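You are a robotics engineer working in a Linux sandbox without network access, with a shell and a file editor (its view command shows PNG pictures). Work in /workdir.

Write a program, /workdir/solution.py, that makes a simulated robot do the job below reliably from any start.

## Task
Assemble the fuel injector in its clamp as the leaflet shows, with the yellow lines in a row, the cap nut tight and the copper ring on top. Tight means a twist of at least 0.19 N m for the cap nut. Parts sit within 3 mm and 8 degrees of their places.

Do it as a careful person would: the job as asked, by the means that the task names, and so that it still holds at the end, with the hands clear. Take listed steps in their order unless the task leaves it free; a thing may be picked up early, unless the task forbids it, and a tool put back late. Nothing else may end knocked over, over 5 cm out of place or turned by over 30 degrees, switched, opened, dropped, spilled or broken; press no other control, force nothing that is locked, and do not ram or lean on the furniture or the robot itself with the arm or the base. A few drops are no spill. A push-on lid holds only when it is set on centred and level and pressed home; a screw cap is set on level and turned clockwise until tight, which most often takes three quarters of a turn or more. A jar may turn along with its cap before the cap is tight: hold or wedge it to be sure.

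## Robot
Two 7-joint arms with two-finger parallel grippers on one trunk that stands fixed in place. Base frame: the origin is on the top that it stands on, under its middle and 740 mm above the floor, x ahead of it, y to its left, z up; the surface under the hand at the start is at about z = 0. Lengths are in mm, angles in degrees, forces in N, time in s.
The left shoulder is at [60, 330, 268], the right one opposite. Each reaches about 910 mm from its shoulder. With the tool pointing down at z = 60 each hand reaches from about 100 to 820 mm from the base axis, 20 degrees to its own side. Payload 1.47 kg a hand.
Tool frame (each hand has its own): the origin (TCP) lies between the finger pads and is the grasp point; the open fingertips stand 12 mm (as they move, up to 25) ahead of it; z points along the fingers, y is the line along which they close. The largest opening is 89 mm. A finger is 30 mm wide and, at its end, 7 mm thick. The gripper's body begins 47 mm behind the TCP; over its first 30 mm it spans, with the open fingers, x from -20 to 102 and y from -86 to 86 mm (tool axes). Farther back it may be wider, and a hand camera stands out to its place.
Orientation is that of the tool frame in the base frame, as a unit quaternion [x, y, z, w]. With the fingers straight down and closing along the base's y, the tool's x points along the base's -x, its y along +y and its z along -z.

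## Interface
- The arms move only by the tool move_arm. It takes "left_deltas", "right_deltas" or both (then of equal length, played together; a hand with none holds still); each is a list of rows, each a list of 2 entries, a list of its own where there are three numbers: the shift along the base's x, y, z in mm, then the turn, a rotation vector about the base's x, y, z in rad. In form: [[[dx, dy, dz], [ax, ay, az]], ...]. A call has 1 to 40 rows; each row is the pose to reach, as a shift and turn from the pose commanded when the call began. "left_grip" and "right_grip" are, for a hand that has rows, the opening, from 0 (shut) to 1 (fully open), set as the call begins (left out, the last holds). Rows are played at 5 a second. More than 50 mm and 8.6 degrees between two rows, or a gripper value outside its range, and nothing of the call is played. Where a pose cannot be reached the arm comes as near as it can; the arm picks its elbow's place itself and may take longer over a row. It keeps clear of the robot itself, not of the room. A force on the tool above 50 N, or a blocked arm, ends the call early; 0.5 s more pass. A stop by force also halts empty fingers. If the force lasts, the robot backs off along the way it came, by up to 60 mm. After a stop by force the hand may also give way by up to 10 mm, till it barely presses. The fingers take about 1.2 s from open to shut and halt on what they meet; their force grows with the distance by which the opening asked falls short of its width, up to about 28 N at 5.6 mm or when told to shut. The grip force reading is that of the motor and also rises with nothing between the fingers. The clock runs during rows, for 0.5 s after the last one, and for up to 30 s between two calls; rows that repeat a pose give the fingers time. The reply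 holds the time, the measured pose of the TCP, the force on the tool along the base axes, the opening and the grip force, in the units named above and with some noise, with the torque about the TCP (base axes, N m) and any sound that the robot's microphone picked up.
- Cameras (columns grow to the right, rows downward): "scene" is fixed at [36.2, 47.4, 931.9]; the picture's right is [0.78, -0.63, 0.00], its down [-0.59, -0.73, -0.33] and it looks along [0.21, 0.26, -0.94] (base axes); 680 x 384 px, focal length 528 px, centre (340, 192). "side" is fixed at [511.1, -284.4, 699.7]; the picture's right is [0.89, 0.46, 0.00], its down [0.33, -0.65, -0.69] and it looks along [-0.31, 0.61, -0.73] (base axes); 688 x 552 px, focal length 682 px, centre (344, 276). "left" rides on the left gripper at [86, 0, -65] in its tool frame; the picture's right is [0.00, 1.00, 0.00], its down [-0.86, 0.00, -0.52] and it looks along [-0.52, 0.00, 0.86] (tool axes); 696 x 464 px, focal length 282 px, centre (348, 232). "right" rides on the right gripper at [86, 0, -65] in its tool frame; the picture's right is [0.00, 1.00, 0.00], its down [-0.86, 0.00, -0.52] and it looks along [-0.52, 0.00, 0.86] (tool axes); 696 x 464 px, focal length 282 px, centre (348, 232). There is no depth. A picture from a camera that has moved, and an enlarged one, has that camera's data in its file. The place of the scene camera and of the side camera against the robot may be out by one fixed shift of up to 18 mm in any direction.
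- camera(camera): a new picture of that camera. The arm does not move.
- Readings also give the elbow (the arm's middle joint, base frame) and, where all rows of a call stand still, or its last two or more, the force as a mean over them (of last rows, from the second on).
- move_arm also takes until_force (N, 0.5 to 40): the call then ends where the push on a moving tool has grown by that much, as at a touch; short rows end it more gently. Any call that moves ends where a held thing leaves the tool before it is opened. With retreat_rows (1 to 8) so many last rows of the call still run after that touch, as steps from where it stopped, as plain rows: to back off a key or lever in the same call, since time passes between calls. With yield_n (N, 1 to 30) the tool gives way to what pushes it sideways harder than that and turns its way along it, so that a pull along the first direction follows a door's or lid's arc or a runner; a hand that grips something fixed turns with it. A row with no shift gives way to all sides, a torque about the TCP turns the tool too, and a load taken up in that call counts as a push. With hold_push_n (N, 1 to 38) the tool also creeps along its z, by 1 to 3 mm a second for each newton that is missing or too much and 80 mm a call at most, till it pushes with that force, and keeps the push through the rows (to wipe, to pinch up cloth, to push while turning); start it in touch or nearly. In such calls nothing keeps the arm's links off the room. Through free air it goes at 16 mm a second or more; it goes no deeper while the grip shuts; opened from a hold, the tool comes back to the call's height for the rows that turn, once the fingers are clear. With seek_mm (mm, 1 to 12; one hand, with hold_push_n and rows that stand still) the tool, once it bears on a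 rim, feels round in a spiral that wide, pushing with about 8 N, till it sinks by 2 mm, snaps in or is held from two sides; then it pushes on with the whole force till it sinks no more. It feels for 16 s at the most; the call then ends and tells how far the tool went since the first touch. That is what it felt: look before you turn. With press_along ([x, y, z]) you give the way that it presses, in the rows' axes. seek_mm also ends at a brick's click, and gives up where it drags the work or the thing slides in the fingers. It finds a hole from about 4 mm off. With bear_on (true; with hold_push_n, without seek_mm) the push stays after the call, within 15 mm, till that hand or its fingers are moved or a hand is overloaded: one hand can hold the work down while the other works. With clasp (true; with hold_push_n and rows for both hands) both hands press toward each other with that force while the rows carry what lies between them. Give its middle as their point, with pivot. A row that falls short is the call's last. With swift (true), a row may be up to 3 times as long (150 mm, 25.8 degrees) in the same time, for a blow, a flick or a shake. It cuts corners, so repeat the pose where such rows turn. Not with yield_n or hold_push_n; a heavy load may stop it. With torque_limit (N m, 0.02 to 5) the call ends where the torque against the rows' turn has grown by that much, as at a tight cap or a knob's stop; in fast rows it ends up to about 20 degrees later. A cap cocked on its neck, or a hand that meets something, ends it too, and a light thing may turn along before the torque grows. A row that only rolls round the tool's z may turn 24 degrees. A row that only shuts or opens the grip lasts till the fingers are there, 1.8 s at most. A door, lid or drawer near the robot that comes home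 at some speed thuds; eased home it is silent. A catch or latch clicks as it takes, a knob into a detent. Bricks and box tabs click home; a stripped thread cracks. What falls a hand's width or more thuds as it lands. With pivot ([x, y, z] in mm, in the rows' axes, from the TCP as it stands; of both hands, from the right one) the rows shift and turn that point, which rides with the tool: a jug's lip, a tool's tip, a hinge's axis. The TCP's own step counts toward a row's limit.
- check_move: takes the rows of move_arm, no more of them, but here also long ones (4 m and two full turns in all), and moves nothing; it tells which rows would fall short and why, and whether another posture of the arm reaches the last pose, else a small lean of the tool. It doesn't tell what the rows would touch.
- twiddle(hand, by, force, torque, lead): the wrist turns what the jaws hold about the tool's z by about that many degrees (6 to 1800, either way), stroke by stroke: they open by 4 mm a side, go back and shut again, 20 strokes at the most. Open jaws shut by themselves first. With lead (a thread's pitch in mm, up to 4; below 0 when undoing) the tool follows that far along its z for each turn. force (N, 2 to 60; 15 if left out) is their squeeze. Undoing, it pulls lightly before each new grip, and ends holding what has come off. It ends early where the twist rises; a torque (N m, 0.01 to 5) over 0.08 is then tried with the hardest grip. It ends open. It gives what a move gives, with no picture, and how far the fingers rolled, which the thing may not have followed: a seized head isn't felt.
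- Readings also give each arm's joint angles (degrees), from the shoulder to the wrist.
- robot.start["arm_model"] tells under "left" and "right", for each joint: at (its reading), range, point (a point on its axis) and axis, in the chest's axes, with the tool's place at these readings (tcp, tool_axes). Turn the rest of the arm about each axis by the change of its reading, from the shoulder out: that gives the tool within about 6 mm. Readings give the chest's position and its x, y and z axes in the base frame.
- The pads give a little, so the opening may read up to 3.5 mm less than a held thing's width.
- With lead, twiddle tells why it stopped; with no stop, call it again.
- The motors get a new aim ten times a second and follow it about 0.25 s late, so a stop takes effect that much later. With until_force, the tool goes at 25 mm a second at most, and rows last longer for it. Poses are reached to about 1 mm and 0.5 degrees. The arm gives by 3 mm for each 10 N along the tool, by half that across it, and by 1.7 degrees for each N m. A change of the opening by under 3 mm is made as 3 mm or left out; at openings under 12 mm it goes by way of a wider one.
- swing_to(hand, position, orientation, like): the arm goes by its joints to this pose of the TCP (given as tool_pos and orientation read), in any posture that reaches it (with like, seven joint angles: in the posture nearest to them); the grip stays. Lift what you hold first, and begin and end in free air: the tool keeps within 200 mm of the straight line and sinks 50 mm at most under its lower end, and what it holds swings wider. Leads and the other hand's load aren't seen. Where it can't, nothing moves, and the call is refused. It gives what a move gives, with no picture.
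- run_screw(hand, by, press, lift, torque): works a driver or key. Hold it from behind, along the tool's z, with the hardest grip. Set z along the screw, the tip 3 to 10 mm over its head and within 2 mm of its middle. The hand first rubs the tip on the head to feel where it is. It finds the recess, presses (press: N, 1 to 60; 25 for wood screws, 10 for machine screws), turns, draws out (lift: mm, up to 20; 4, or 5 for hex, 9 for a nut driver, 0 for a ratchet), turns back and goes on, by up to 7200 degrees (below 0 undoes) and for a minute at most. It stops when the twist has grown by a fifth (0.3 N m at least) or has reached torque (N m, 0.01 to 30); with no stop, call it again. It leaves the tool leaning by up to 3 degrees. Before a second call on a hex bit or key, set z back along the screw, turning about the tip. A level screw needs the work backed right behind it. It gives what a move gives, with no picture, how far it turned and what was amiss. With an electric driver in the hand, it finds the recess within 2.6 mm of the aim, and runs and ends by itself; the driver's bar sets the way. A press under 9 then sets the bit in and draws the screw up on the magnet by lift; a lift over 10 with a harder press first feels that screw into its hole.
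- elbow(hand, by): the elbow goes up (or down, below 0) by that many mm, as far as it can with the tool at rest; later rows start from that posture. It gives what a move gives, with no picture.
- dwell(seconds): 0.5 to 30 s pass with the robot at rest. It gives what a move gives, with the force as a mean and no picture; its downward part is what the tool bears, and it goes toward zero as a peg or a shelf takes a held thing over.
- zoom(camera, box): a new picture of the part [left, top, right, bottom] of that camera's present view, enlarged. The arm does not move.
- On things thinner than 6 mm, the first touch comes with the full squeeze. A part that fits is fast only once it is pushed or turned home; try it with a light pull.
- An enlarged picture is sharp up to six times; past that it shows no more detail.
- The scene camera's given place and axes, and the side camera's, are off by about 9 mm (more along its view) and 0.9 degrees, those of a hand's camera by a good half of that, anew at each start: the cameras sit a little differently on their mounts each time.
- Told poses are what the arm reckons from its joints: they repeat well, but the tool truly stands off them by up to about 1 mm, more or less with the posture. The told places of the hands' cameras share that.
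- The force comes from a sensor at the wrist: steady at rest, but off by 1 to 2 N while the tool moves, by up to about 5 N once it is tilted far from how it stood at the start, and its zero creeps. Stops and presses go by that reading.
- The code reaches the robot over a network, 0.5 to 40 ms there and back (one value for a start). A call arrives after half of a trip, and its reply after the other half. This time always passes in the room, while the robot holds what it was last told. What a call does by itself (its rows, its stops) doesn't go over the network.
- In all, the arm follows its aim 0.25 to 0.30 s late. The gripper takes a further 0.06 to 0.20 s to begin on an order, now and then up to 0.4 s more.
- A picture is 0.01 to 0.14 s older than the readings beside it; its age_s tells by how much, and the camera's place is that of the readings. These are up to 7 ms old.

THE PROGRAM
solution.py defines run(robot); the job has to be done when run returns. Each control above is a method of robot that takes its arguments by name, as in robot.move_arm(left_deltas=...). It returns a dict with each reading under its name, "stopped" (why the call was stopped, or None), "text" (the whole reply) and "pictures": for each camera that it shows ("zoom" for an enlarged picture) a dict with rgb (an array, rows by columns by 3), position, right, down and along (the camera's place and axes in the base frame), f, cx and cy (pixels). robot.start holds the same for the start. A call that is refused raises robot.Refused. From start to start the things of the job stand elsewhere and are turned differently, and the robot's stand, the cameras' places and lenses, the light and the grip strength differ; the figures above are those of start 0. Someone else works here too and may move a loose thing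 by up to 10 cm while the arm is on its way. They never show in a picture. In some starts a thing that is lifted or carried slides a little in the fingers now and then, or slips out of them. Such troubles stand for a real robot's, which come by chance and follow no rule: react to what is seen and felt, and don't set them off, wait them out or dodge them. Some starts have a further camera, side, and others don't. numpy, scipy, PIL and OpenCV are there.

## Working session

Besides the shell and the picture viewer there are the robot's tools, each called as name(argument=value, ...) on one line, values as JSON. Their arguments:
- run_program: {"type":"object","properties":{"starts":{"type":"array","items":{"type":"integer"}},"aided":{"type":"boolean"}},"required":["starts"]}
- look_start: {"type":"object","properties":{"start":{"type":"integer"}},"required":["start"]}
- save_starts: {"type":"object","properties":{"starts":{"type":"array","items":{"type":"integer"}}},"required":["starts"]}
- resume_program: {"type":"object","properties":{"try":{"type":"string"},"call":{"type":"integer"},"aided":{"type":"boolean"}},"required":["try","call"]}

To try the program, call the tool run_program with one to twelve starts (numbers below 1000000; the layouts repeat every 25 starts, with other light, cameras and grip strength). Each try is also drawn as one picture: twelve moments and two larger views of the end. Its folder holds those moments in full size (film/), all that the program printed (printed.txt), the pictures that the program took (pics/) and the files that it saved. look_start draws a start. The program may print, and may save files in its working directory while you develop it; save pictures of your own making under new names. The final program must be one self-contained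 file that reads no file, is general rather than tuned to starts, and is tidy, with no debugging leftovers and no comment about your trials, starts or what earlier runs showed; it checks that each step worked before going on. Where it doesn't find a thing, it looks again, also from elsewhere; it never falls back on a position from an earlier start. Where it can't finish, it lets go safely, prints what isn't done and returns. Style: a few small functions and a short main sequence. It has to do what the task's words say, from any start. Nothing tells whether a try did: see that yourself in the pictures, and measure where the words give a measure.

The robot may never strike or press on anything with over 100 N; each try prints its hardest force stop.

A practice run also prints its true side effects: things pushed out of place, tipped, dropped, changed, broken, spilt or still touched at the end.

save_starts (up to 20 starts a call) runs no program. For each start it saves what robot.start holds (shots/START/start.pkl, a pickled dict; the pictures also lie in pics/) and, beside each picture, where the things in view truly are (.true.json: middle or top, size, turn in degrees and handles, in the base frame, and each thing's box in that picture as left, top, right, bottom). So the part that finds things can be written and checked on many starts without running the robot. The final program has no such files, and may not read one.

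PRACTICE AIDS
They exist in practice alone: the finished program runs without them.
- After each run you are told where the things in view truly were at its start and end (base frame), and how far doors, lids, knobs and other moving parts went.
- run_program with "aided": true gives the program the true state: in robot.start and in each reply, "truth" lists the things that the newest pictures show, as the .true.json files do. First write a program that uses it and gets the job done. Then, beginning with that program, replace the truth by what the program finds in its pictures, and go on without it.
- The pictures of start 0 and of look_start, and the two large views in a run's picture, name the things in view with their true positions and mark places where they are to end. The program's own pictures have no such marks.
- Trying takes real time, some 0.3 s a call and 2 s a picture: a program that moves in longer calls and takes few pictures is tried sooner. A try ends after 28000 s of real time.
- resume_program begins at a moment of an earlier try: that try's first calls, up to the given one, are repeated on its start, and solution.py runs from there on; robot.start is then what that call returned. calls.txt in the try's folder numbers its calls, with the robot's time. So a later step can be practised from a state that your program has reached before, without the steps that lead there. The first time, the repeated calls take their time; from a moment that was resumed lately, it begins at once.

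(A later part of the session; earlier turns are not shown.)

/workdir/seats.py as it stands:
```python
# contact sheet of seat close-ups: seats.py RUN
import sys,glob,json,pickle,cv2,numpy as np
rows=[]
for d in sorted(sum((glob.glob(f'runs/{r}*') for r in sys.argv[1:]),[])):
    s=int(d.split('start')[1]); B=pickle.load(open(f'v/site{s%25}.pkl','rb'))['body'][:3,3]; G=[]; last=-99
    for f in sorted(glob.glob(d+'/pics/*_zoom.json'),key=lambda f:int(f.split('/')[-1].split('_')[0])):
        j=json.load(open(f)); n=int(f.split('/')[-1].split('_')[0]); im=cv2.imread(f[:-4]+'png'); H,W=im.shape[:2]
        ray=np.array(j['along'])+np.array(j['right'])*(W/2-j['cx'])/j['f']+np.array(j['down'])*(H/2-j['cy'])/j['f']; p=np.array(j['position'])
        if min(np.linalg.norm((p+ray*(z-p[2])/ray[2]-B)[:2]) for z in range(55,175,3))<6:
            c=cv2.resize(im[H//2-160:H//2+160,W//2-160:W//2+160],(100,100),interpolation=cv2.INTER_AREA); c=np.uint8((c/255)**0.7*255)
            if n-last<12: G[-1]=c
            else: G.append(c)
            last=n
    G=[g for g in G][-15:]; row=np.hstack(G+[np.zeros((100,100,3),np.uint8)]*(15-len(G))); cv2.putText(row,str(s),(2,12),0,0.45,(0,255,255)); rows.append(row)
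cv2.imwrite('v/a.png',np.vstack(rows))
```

run_program(starts=[1009,1010,1011,1022,1023,1024])

```text
start 1009: the program ran to its end; ended at 1308 s after 791 calls; force stops 0; side effects: none; picture: runs/046_start1009/film.png
truly, at the start (base frame, mm): spacer sleeve middle [351.0, 423.0, 23.0], turned -97.0 degrees; spring middle [395.0, 352.0, 16.0], turned 79.0 degrees; thrust piece middle [239.0, 329.0, 10.0], turned 114.0 degrees; dowel pin middle [302.0, 457.0, 19.0], turned -78.0 degrees; dowel pin middle [313.0, 408.0, 19.0], turned -78.0 degrees; stop disc middle [130.0, 147.0, 6.0], turned -94.0 degrees; nozzle needle middle [291.0, 506.0, 31.0], turned -78.0 degrees; nozzle middle [276.0, 89.0, 30.0], turned 147.0 degrees; copper ring middle [109.0, 74.0, 18.0], turned -97.0 degrees; cap nut middle [210.0, 180.0, 22.0], turned 18.0 degrees; injector leaflet middle [556.0, 320.0, 133.0], turned -86.0 degrees; parts holder middle [330.0, 463.0, 14.0], turned -78.0 degrees; valve bonnet middle [327.0, -166.0, 23.0], turned -86.0 degrees; corroded disc middle [440.0, -197.0, 37.0], turned -86.0 degrees
truly, at the end (base frame, mm): spacer sleeve middle [275.0, 242.0, 51.0], turned -127.0 degrees; spring middle [274.0, 241.0, 73.0], turned 72.0 degrees; thrust piece middle [275.0, 242.0, 90.0], turned 30.0 degrees; dowel pin middle [272.0, 229.0, 105.0], turned -88.0 degrees; stop disc middle [275.0, 241.0, 106.0], turned -85.0 degrees; nozzle needle middle [275.0, 241.0, 127.0], turned -132.0 degrees; nozzle middle [276.0, 241.0, 142.0], turned -86.0 degrees; copper ring middle [275.0, 241.0, 144.0], turned -40.0 degrees; cap nut middle [275.0, 241.0, 112.0], turned -10.0 degrees; injector leaflet middle [556.0, 320.0, 133.0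], turned -86.0 degrees; new disc middle [327.0, -301.0, 37.0], turned -86.0 degrees; parts holder middle [330.0, 463.0, 14.0], turned -78.0 degrees; ring peg middle [109.0, 74.0, 11.0], turned -97.0 degrees; corroded disc middle [440.0, -197.0, 37.0], turned -86.0 degrees; valve leaflet middle [624.0, -454.0, 133.0], turned -86.0 degrees; valve bonnet middle [327.0, -166.0, 23.0], turned -86.0 degrees
The thrust piece: it is no longer where it was.
The dowel pin: it is not held properly.
The nozzle: it slipped out of the fingers.
The nozzle: it slipped out of the fingers.
The nozzle: it slipped out of the fingers.
The nozzle: it slipped out of the fingers.
The injector is assembled and its cap nut is tight.

start 1010: the program ran to its end; ended at 819 s after 532 calls; force stops 0; side effects: none; picture: runs/046_start1010/film.png
truly, at the start (base frame, mm): spacer sleeve middle [300.0, 600.0, 7.0], turned 48.0 degrees; spring middle [154.0, 629.0, 16.0], turned 63.0 degrees; thrust piece middle [344.0, 416.0, 10.0], turned 145.0 degrees; dowel pin middle [89.0, 537.0, 19.0], turned -89.0 degrees; dowel pin middle [90.0, 487.0, 19.0], turned -89.0 degrees; stop disc middle [309.0, 195.0, 6.0], turned 143.0 degrees; nozzle needle middle [88.0, 587.0, 31.0], turned -89.0 degrees; nozzle middle [226.0, 508.0, 30.0], turned 93.0 degrees; copper ring middle [98.0, 194.0, 18.0], turned -64.0 degrees; cap nut middle [269.0, 278.0, 22.0], turned 105.0 degrees; corroded disc middle [429.0, -70.0, 37.0], turned -82.0 degrees; valve bonnet middle [315.0, -45.0, 23.0], turned -82.0 degrees; new disc middle [323.0, -180.0, 37.0], turned -82.0 degrees; parts holder middle [117.0, 538.0, 14.0], turned -89.0 degrees; injector leaflet middle [501.0, 416.0, 133.0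], turned -82.0 degrees
truly, at the end (base frame, mm): spacer sleeve middle [242.0, 359.0, 51.0], turned -2.0 degrees; spring middle [242.0, 360.0, 73.0], turned 1.0 degrees; thrust piece middle [242.0, 359.0, 90.0], turned 111.0 degrees; dowel pin middle [236.0, 371.0, 105.0], turned -157.0 degrees; stop disc middle [242.0, 359.0, 106.0], turned -82.0 degrees; nozzle needle middle [242.0, 359.0, 127.0], turned -171.0 degrees; nozzle middle [242.0, 359.0, 142.0], turned -83.0 degrees; copper ring middle [241.0, 359.0, 144.0], turned 21.0 degrees; cap nut middle [241.0, 359.0, 112.0], turned 36.0 degrees; injector leaflet middle [501.0, 416.0, 133.0], turned -82.0 degrees; parts holder middle [117.0, 538.0, 14.0], turned -89.0 degrees; ring peg middle [98.0, 194.0, 11.0], turned -64.0 degrees; scrap tray middle [382.0, -555.0, 15.0], turned -82.0 degrees; new disc middle [323.0, -180.0, 37.0], turned -82.0 degrees; valve leaflet middle [627.0, -316.0, 133.0], turned -82.0 degrees
The cap nut: it slipped out of the fingers.
The injector is assembled and its cap nut is tight.

start 1011: the program ran to its end; ended at 639 s after 432 calls; force stops 0; side effects: none; picture: runs/046_start1011/film.png
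truly, at the start (base frame, mm): spacer sleeve middle [312.0, 250.0, 17.0], turned 70.0 degrees; spring middle [322.0, 355.0, 16.0], turned -29.0 degrees; thrust piece middle [186.0, 300.0, 10.0], turned 111.0 degrees; dowel pin middle [406.0, 444.0, 19.0], turned -101.0 degrees; stop disc middle [291.0, 4.0, 6.0], turned 34.0 degrees; nozzle needle middle [426.0, 542.0, 31.0], turned -101.0 degrees; nozzle middle [380.0, 143.0, 30.0], turned 104.0 degrees; copper ring middle [185.0, 178.0, 18.0], turned -105.0 degrees; cap nut middle [436.0, -46.0, 22.0], turned -34.0 degrees; parts holder middle [443.0, 488.0, 14.0], turned -101.0 degrees; injector leaflet middle [598.0, 247.0, 133.0], turned -105.0 degrees; corroded disc middle [390.0, -193.0, 37.0], turned -103.0 degrees; valve bonnet middle [292.0, -129.0, 23.0], turned -103.0 degrees
truly, at the end (base frame, mm): spacer sleeve middle [365.0, 274.0, 51.0], turned -114.0 degrees; spring middle [364.0, 274.0, 73.0], turned -153.0 degrees; thrust piece middle [364.0, 274.0, 90.0], turned 127.0 degrees; stop disc middle [365.0, 275.0, 106.0], turned -103.0 degrees; nozzle needle middle [365.0, 275.0, 127.0], turned -143.0 degrees; nozzle middle [364.0, 275.0, 142.0], turned -103.0 degrees; copper ring middle [364.0, 275.0, 144.0], turned -72.0 degrees; cap nut middle [364.0, 275.0, 112.0], turned -72.0 degrees; injector leaflet middle [598.0, 247.0, 133.0], turned -105.0 degrees; valve leaflet middle [490.0, -493.0, 133.0], turned -103.0 degrees; ring peg middle [185.0, 178.0, 11.0], turned -105.0 degrees; parts holder middle [443.0, 488.0, 14.0], turned -101.0 degrees; new disc middle [252.0, -259.0, 37.0], turned -103.0 degrees; corroded disc middle [390.0, -193.0, 37.0], turned -103.0 degrees; valve bonnet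 middle [292.0, -129.0, 23.0], turned -103.0 degrees; scrap tray middle [177.0, -631.0, 15.0], turned -103.0 degrees
The injector is assembled and its cap nut is tight.

start 1022: the program ran to its end; ended at 769 s after 490 calls; force stops 0; side effects: none; picture: runs/046_start1022/film.png
truly, at the start (base frame, mm): spacer sleeve middle [363.0, 455.0, 7.0], turned -161.0 degrees; spring middle [176.0, 433.0, 16.0], turned 6.0 degrees; thrust piece middle [344.0, 586.0, 10.0], turned 33.0 degrees; dowel pin middle [274.0, 451.0, 19.0], turned -92.0 degrees; dowel pin middle [273.0, 401.0, 19.0], turned -92.0 degrees; stop disc middle [296.0, 180.0, 6.0], turned 63.0 degrees; nozzle needle middle [276.0, 501.0, 31.0], turned -92.0 degrees; nozzle middle [410.0, 31.0, 30.0], turned 146.0 degrees; copper ring middle [379.0, 193.0, 18.0], turned -115.0 degrees; cap nut middle [191.0, 270.0, 22.0], turned 128.0 degrees; valve bonnet middle [355.0, -117.0, 23.0], turned -84.0 degrees; ring peg middle [379.0, 193.0, 11.0], turned -115.0 degrees; corroded disc middle [468.0, -145.0, 37.0], turned -84.0 degrees; parts holder middle [302.0, 450.0, 14.0], turned -92.0 degrees; injector leaflet middle [543.0, 308.0, 133.0], turned -79.0 degrees; new disc middle [359.0, -252.0, 37.0], turned -84.0 degrees
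truly, at the end (base frame, mm): spacer sleeve middle [291.0, 288.0, 51.0], turned 32.0 degrees; spring middle [292.0, 289.0, 73.0], turned -40.0 degrees; thrust piece middle [292.0, 289.0, 90.0], turned -20.0 degrees; dowel pin middle [286.0, 300.0, 105.0], turned -116.0 degrees; dowel pin middle [289.0, 276.0, 105.0], turned -100.0 degrees; stop disc middle [292.0, 289.0, 106.0], turned -85.0 degrees; nozzle needle middle [291.0, 289.0, 127.0], turned -145.0 degrees; nozzle middle [292.0, 288.0, 142.0], turned -86.0 degrees; copper ring middle [292.0, 289.0, 144.0], turned -93.0 degrees; cap nut middle [292.0, 289.0, 112.0], turned -136.0 degrees; ring peg middle [379.0, 193.0, 11.0], turned -115.0 degrees; injector leaflet middle [545.0, 309.0, 133.0], turned -78.0 degrees; parts holder middle [302.0, 450.0, 14.0], turned -92.0 degrees; new disc middle [359.0, -252.0, 37.0], turned -84.0 degrees; scrap tray middle [409.0, -629.0, 15.0], turned -84.0 degrees; valve leaflet middle [659.0, -397.0, 133.0], turned -84.0 degrees
The nozzle: it slipped out of the fingers.
The injector is assembled and its cap nut is tight.

start 1023: the program ran to its end; ended at 764 s after 503 calls; force stops 0; side effects: none; picture: runs/046_start1023/film.png
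truly, at the start (base frame, mm): spacer sleeve middle [128.0, 544.0, 7.0], turned 2.0 degrees; spring middle [249.0, 181.0, 16.0], turned 19.0 degrees; thrust piece middle [367.0, 510.0, 10.0], turned 32.0 degrees; dowel pin middle [201.0, 466.0, 19.0], turned -87.0 degrees; dowel pin middle [203.0, 417.0, 19.0], turned -87.0 degrees; stop disc middle [366.0, 156.0, 6.0], turned -86.0 degrees; nozzle needle middle [198.0, 516.0, 31.0], turned -87.0 degrees; nozzle middle [360.0, 408.0, 30.0], turned 43.0 degrees; copper ring middle [172.0, 146.0, 18.0], turned -50.0 degrees; cap nut middle [197.0, 273.0, 22.0], turned -9.0 degrees; valve bonnet middle [345.0, -97.0, 23.0], turned -82.0 degrees; corroded disc middle [460.0, -122.0, 37.0], turned -82.0 degrees; ring peg middle [172.0, 146.0, 11.0], turned -50.0 degrees; new disc middle [354.0, -233.0, 37.0], turned -82.0 degrees; injector leaflet middle [523.0, 419.0, 133.0], turned -82.0 degrees
truly, at the end (base frame, mm): spacer sleeve middle [270.0, 306.0, 51.0], turned -59.0 degrees; spring middle [270.0, 306.0, 73.0], turned 69.0 degrees; thrust piece middle [270.0, 306.0, 90.0], turned -162.0 degrees; stop disc middle [270.0, 306.0, 106.0], turned -80.0 degrees; nozzle needle middle [269.0, 306.0, 127.0], turned -155.0 degrees; nozzle middle [270.0, 306.0, 142.0], turned -82.0 degrees; copper ring middle [270.0, 306.0, 144.0], turned 5.0 degrees; cap nut middle [270.0, 306.0, 112.0], turned -102.0 degrees; parts holder middle [229.0, 468.0, 14.0], turned -87.0 degrees; ring peg middle [171.0, 147.0, 11.0], turned -50.0 degrees; injector leaflet middle [523.0, 419.0, 133.0], turned -82.0 degrees; new disc middle [354.0, -233.0, 37.0], turned -82.0 degrees; scrap tray middle [416.0, -608.0, 15.0], turned -82.0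 degrees; valve leaflet middle [659.0, -367.0, 133.0], turned -82.0 degrees
The thrust piece: it slipped out of the fingers.
The injector is assembled and its cap nut is tight.

start 1024: the program ran to its end; ended at 1294 s after 855 calls; force stops 0; side effects: none; picture: runs/046_start1024/film.png
truly, at the start (base frame, mm): spacer sleeve middle [414.0, 276.0, 7.0], turned -1.0 degrees; spring middle [343.0, 432.0, 16.0], turned 37.0 degrees; thrust piece middle [389.0, 442.0, 10.0], turned -45.0 degrees; dowel pin middle [218.0, 501.0, 19.0], turned -78.0 degrees; dowel pin middle [228.0, 452.0, 19.0], turned -78.0 degrees; stop disc middle [160.0, 301.0, 6.0], turned 139.0 degrees; nozzle needle middle [208.0, 550.0, 31.0], turned -78.0 degrees; nozzle middle [161.0, 414.0, 30.0], turned 118.0 degrees; copper ring middle [372.0, 184.0, 18.0], turned -72.0 degrees; cap nut middle [136.0, 212.0, 22.0], turned 9.0 degrees; valve bonnet middle [360.0, -65.0, 23.0], turned -82.0 degrees; corroded disc middle [475.0, -89.0, 37.0], turned -82.0 degrees; ring peg middle [372.0, 184.0, 11.0], turned -72.0 degrees; new disc middle [370.0, -200.0, 37.0], turned -82.0 degrees; injector leaflet middle [530.0, 384.0, 133.0], turned -81.0 degrees
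truly, at the end (base frame, mm): spacer sleeve middle [283.0, 338.0, 51.0], turned 37.0 degrees; spring middle [282.0, 338.0, 73.0], turned 32.0 degrees; thrust piece middle [282.0, 338.0, 90.0], turned 5.0 degrees; dowel pin middle [277.0, 349.0, 105.0], turned -116.0 degrees; dowel pin middle [280.0, 325.0, 105.0], turned -98.0 degrees; stop disc middle [190.0, 344.0, 6.0], turned 136.0 degrees; nozzle middle [161.0, 414.0, 30.0], turned 118.0 degrees; copper ring middle [372.0, 184.0, 18.0], turned -72.0 degrees; cap nut middle [136.0, 212.0, 22.0], turned 9.0 degrees; parts holder middle [246.0, 506.0, 14.0], turned -78.0 degrees; ring peg middle [372.0, 184.0, 11.0], turned -72.0 degrees; injector leaflet middle [530.0, 384.0, 133.0], turned -81.0 degrees; new disc middle [370.0, -200.0, 37.0], turned -82.0 degrees; scrap tray middle [434.0, -575.0, 15.0], turned -82.0 degrees
The stop disc: it is no longer where it was.
The stop disc: it would not go in.
The stop disc: it would not go in.
The stop disc: the arm did not get there.
The stop disc: it would not go in.
The stop disc: it would not go in.
The stop disc: it slipped out of the fingers.
Not mounted: stop disc, nozzle needle, nozzle, cap nut, copper ring
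```

```bash
cd /workdir && cmp solution.py final1.py && python seats.py 046 && ls runs/046_start1024 && cat runs/046_start1024/printed.txt && ls runs/046_start1024/pics | wc -l
```

```text
calls.txt
film
film.png
pics
printed.txt
solution.py
The stop disc: it is no longer where it was.
The stop disc: it would not go in.
The stop disc: it would not go in.
The stop disc: the arm did not get there.
The stop disc: it would not go in.
The stop disc: it would not go in.
The stop disc: it slipped out of the fingers.
Not mounted: stop disc, nozzle needle, nozzle, cap nut, copper ring
226
```

```bash
cd /workdir && wc -l src/*
```

```text
   67 src/a_geom.py
   13 src/b_const.py
  255 src/c_see.py
  200 src/d_hand.py
   76 src/e_map.py
   85 src/f_parts.py
  294 src/g_site.py
  138 src/h_grasp.py
  247 src/i_job.py
   48 src/j_main.py
 1423 total
```

View /workdir/v/a.png

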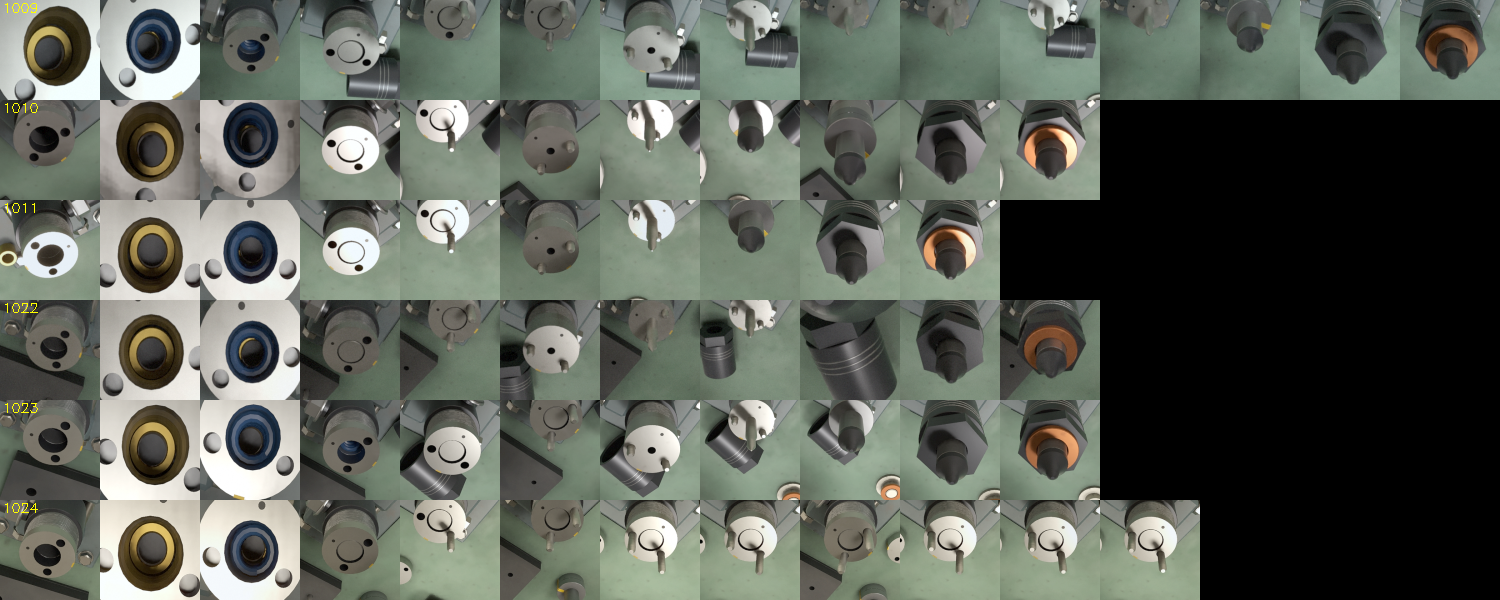

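```bash
cd /workdir && cat src/i_job.py src/j_main.py
```

```text
def check_hold(hand, grasp):
    excess = hand.width - grasp.width
    if excess < -0.7 * grasp.width:
        hand.load = hand.load[:0]
    if not -2.5 < excess < 2:
        raise Trouble("it is not held properly")


def pick(bench, part, grasp):
    """Takes the part and lifts it."""
    hand, pose = bench.hand, bench.places[part]
    fingertips = carry(grasp.pick, hand_points(grasp.opening))[:, 2].min()
    hand.grip(grasp.opening)
    bench.travel(grasp.pick, carry(pose, part.shape.solid)[:, 2].max() + 13 - fingertips)
    view = hand.look(carry(pose, part.shape.middle), 60 + part.shape.height / 2)
    seen, share = fit(part.showing(pose), pose, [view], SHIFTS[:2], (1.5, 0.8, 0.5))
    keep("hover", [view]); say(" hover", share, (seen - pose)[:2, 3], hand.polar(grasp.pick), hand.polar(grasp.tool(grasp.goal))[3:], grasp.cost)  #DEV
    if share < 0.45 * part.sure:
        raise Trouble("it is no longer where it was")
    hand.move(grasp.pick, pace=3, until_force=6)
    if hand.pose[2, 3] > grasp.pick[2, 3] + 2:
        raise Trouble("the fingers met something on the way down")
    hand.home_in(grasp.pick)
    hand.grip(0)
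    check_hold(hand, grasp)
    off = between(np.eye(4), np.linalg.inv(grasp.pick) @ hand.pose) * [1, 0, 1, 0, 1, 0]
    grasp.held = np.linalg.inv(nudged(np.eye(4), off)) @ grasp.held
    say(" gripped", hand.width, off, hand.read("contact_force"), hand.robot.n); hand.robot.watch(hand, part, grasp.held)  #DEV
    keep("grip", [hand.look(carry(hand.pose @ grasp.held, part.shape.middle), 90)], tool=hand.pose, held=grasp.held, part=PARTS.index(part))  #DEV
    del bench.places[part]
    bench.relief, hand.load = bench.chart(), carry(grasp.held, part.shape.rim[0])
    hand.move(raised(grasp.pick, 16), pace=6)
    check_hold(hand, grasp)


def release(bench, part, pose):
    """Lets the part go, so that it comes to rest at the pose, and takes the hand off it."""
    hand = bench.hand
    hand.load = hand.load[:0]
    hand.grip(hand.width + 8)
    bench.places[part], bench.guesses[part] = pose, [pose]
    bench.relief = bench.chart()
    bench.withdraw()


def approach(bench, place, above):
    """Brings the held part to so far above the place, the last of the way by feel, in case it has slid."""
    bench.travel(place, above + SLIP)
    if bench.hand.move(raised(place, above), pace=3, until_force=5):
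        bench.hand.home_in(raised(place, above))


def set_down(bench, part, grasp, place):
    approach(bench, place, 16)
    bench.hand.move(place, pace=2.5, until_force=4)
    release(bench, part, bench.hand.pose @ grasp.held)


def drag_clear(bench, part):
    """Draws the part away from whatever is beside it, under a fingertip."""
    hand, (poses, shift) = bench.hand, drags(bench, part)
    hand.grip(0)
    for pose in filter(bench.can_reach, poses):
        bench.travel(pose, 10)
        hand.move(raised(pose, -4), pace=2, until_force=3)
        hand.move(frame(shift) @ hand.aim, pace=2.5, hold_push_n=3, press_along=[0, 0, -1])
        hand.aim = hand.pose
        say(" DRAGGED", shift, hand.polar(pose), between(pose, hand.pose)[:3], true(part.name))  #DEV
        return


def fetch(bench, part):
    """Finds the part and takes it in a way that suits its seat; if it lies badly, it is first laid elsewhere."""
    for last in (False, False, True):
        bench.locate(part)
        grasp = plan(bench, part, seat_goals(bench, part) + ([] if last else table_goals(bench, part)))
        if grasp is None:
            drag_clear(bench, part)
            raise Trouble("the fingers could not get round it")
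        pick(bench, part, grasp)
        if grasp.goal[2, 3] > BODY_TOP / 2:
            return grasp
        set_down(bench, part, grasp, grasp.tool(grasp.goal))
        say(" RELAID", true(part.name))  #DEV


def lower(hand, part, grasp, place):
    """Lowers the held part to the place. Where it meets a rim, a close fit is felt in and others are tried aside."""
    level, close_fit = raised(hand.aim, place[2, 3] - hand.pose[2, 3]), part in (SLEEVE, SPRING, THRUST)

    def is_in():
        return hand.pose[2, 3] < place[2, 3] + part.slack

    for i in range(5 if close_fit else 10):
        aside = frame(turn(EZ, 137.5 * i) @ EX * (0.3 if close_fit else 0.7) * np.sqrt(i)) @ level
        if i:
            hand.move(raised(aside, hand.pose[2, 3] - aside[2, 3] + 1))
        if not hand.move(aside, pace=2.5, until_force=5) and close_fit and i and not is_in():
            hand.play([hand.aim] * 2, hold_push_n=6, seek_mm=4, press_along=[0, 0, -1])
            say("  seek", hand.reply["text"][-130:].replace("\n", " "))  #DEV
            hand.aim = hand.pose
            hand.play([raised(hand.aim, 0.7)])
        say("  peck", between(place, hand.pose)[:3], true(part.name))  #DEV
        check_hold(hand, grasp)
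        if is_in():
            return
        hand.move(raised(hand.aim, 11), pace=4, until_force=20)
        if hand.reply["stopped"] and part is NUT:
            return  # its thread has caught
    raise Trouble("it would not go in")


def press(hand, home, force):
    """Pushes down toward home with up to that force, steering against the arm's outward give, and eases off."""
    aim, inward = hand.aim, unit((hand.shoulder - home[:3, 3])[:2])
    for _ in range(24):
        felt, miss = np.array(hand.read("contact_force")), between(hand.pose, home)
        if felt[2] > force or miss[2] > 0:
            break
        aim = nudged(aim, [*(0.2 * felt[:2] + 0.7 * miss[:2] + 0.5 * inward), -2, 0, 0, 0])
        hand.play([aim])
        if hand.reply["stopped"]:
            break
        hand.aim = aim
    say("  press", _, -miss[:3], felt, true("dowel pin"))  #DEV
    hand.move(raised(home, -miss[2]), pace=4)


def insert(bench, part, grasp):
    """Sets the held part in its seat; if it does not go in, it is put back."""
    hand, place = bench.hand, grasp.tool(grasp.goal)
    try:
        approach(bench, place, bench.relief.rise(carry(place, hand.load), 10) + 5)
        check_hold(hand, grasp)
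        keep("held", [hand.look(carry(hand.pose @ grasp.held, part.shape.middle), 90)], tool=hand.pose, held=grasp.held, body=bench.body, part=PARTS.index(part)); say(" entry", carry(hand.pose @ grasp.held, part.shape.middle), true(part.name), hand.robot.n)  #DEV
        lower(hand, part, grasp, raised(place, 6) if part in PINS else place)
    except Trouble:
        if len(hand.load):
            set_down(bench, part, grasp, grasp.pick)
        raise
    if part in PINS:
        press(hand, raised(place, -2), 22)
    bench.mounted.append(part)
    release(bench, part, bench.seat(part))


def touch(bench, point):
    """Brings the shut fingers down on the point; gives the tool's pose at the touch."""
    hand = bench.hand
    pose = hand.eased(frame(point + FINGERTIP * EZ, tool_axes(heading(point - hand.shoulder))), hand_points(0))
    hand.grip(0)
    bench.travel(pose, 8)
    hand.home_in(raised(pose, 8))
    if hand.move(raised(pose, -8), pace=1.5, until_force=3):
        raise Trouble("nothing was felt where it should be")
    say("  touch", between(pose, hand.pose)[:3], hand.read("contact_force"), hand.polar(pose)[4])  #DEV
    return raised(pose, hand.pose[2, 3] - pose[2, 3])


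def feel_face(bench):
    """The height of the body's top as the fingertips feel it."""
    pose = touch(bench, bench.body[:3, 3])
    bench.withdraw()
    return carry(pose, [12, 0, FINGERTIP])[2]


def set_upright(bench, pin):
    """Pinches the pin's top from two sides in turn."""
    hand, top = bench.hand, raised(bench.seat(pin), pin.shape.height)
    hand.move(raised(hand.aim, 6))
    hand.grip(17)
    for sides in ((0, 180), (90, -90)):
        poses = [hand.eased(top @ frame((FINGERTIP - 7) * EZ, tool_axes(side)), hand_points(17)) for side in sides]
        pose = min(poses, key=lambda pose: awkwardness(hand, bench.relief, pose, 17))
        bench.travel(pose, 15)
        if hand.move(pose, pace=3, until_force=5):
            hand.home_in(pose)
            hand.grip(0)
            hand.grip(17)
            say("  pinch", true("dowel pin"))  #DEV
        hand.move(raised(pose, 15))


def drive_home(bench, pin):
    """Presses the pin in with the fingertips till it stands out no more than it should."""
    top = carry(bench.seat(pin), 2 * pin.shape.middle)
    for force in (24, 33, 42, 42, 0):
        pose = touch(bench, top)
        excess = carry(pose, FINGERTIP * EZ)[2] - bench.face - (top[2] - BODY_TOP)
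        say("  excess", excess)  #DEV
        if excess < (0.7 if force else 1.5):
            return bench.withdraw()
        press(bench.hand, raised(pose, -excess - 0.5), force)
        set_upright(bench, pin)
    raise Trouble("it would not go home")


def tighten(bench):
    """Screws the cap nut down till the twist is reached."""
    hand = bench.hand
    pose = hand.around(*hand.polar(raised(bench.body, 35))[:3])
    pose = raised(pose, 12 * hand.folded(pose))
    hand.grip(NUT.width + 14)
    bench.travel(pose, 45)
    if not hand.move(pose, pace=5, until_force=6):
        raise Trouble("the fingers do not go round it")
    hand.home_in(pose)
    for _ in range(5):
        hand.reply = hand.robot.twiddle(hand=hand.name, by=1800, force=25, torque=TIGHT, lead=1.5)
        hand.aim = hand.pose
        say(" twiddle", hand.reply["fingers rolled"], hand.pose[:3, 3], true("cap nut"), true("nozzle"), true("stop disc"), hand.robot.n)  #DEV
        say("   text", hand.reply["text"].replace("\n", " | "))  #DEV
        if "twist" in (hand.reply["stopped"] or ""):
            return bench.withdraw()
    raise Trouble("it did not get tight")


def evidence(bench, part):
    """How clearly the part shows in its seat: about 1 or more where it is there."""
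    hand, seat, shape = bench.hand, bench.seat(part), part.shape
    top = carry(seat, 2 * shape.middle)
    if part in (SLEEVE, SPRING):
        over = [bench.body @ frame(135 * EZ, tool_axes(side)) @ frame(-CAMERA[:3, 3]) for side in range(0, 360, 15)]
        views = bench.pictures([min(over, key=lambda pose: awkwardness(hand, bench.relief, pose, 89))], top, 50)
    else:
        views = bench.inspect(top, 90, 70)
    pose, share = fit(shape.above(part.hidden), seat, views, SHIFTS[:len(views) + 1], (1.5, 0.8, 0.5))
    face = top + 0.82 * shape.radius * np.array(TURNS)[:, :3, 0]
    colour = np.median([sample(view.colour, view.project(face)[None]) for view in views], (0, 1, 2)) - hand.table
    beneath = BLUE if part is THRUST else STEEL
    tint = np.subtract(part.colour, beneath)
    keep("set", views, body=bench.body, part=PARTS.index(part)); say(" set", share / part.sure, (pose - seat)[:3, 3], colour[:2].round(2), true(part.name), hand.robot.n)  #DEV
    return share / part.sure * ((colour[:2] - beneath - 0.3 * tint) @ tint >= 0 and np.linalg.norm(pose - seat) < 3)


def mount(bench, part):
    """Takes the part to its seat, makes it fast there and checks it."""
    if part not in bench.mounted:
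        insert(bench, part, fetch(bench, part))
    if part in PINS:
        drive_home(bench, part)
    if part is NUT:
        tighten(bench)
    if evidence(bench, part) < 0.7:
        raise Trouble("it does not show in its seat")
    if part is THRUST:
        bench.face = feel_face(bench)
def let_go(bench):
    """Sets down whatever the fingers still hold, opens them and takes them clear."""
    hand = bench.hand
    if len(hand.load):
        hand.move(raised(hand.aim, -carry(hand.aim, hand.points())[:, 2].min()), pace=4, until_force=4)
        hand.load = hand.load[:0]
    hand.grip(hand.width + 8)
    bench.withdraw()


def look_again(bench, part, attempt):
    """Finds out how things stand after a mishap with the part; every other time from other places."""
    if bench.places:
        least = 0.7 if part in bench.mounted else 1.15
        bench.mounted = PARTS[:PARTS.index(part) + int(evidence(bench, part) > least)]
    bench.survey(0 if attempt % 2 else 4 * attempt, part)


def persist(bench, part):
    """Mounts the part, trying anew after a mishap; true if it is done."""
    bench.hand.tried.clear()
    for attempt in range(7):
        try:
            if attempt:
                look_again(bench, part, attempt)
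            elif not bench.places:
                bench.survey()
            mount(bench, part)
            return True
        except (Trouble, bench.hand.robot.Refused) as trouble:
            print(f"The {part.name}: {trouble}.")
            say("TROUBLE", part.name, trouble, bench.hand.polar(bench.hand.pose), bench.hand.width, true(part.name), bench.hand.robot.n)  #DEV
            with suppress(Trouble):
                let_go(bench)
    return False


def run(robot):
    robot = Spy(robot)  #DEV
    Hand(robot, "right").park(-16)
    bench = Bench(Hand(robot, "left"))
    for done, part in enumerate(PARTS):
        if not persist(bench, part):
            print("Not mounted:", ", ".join(part.name for part in PARTS[done:]))
            return
    bench.hand.move(raised(bench.hand.aim, 60))
    print("The injector is assembled and its cap nut is tight.")
    say("real", time.time() - T0, robot.n)  #DEV
```

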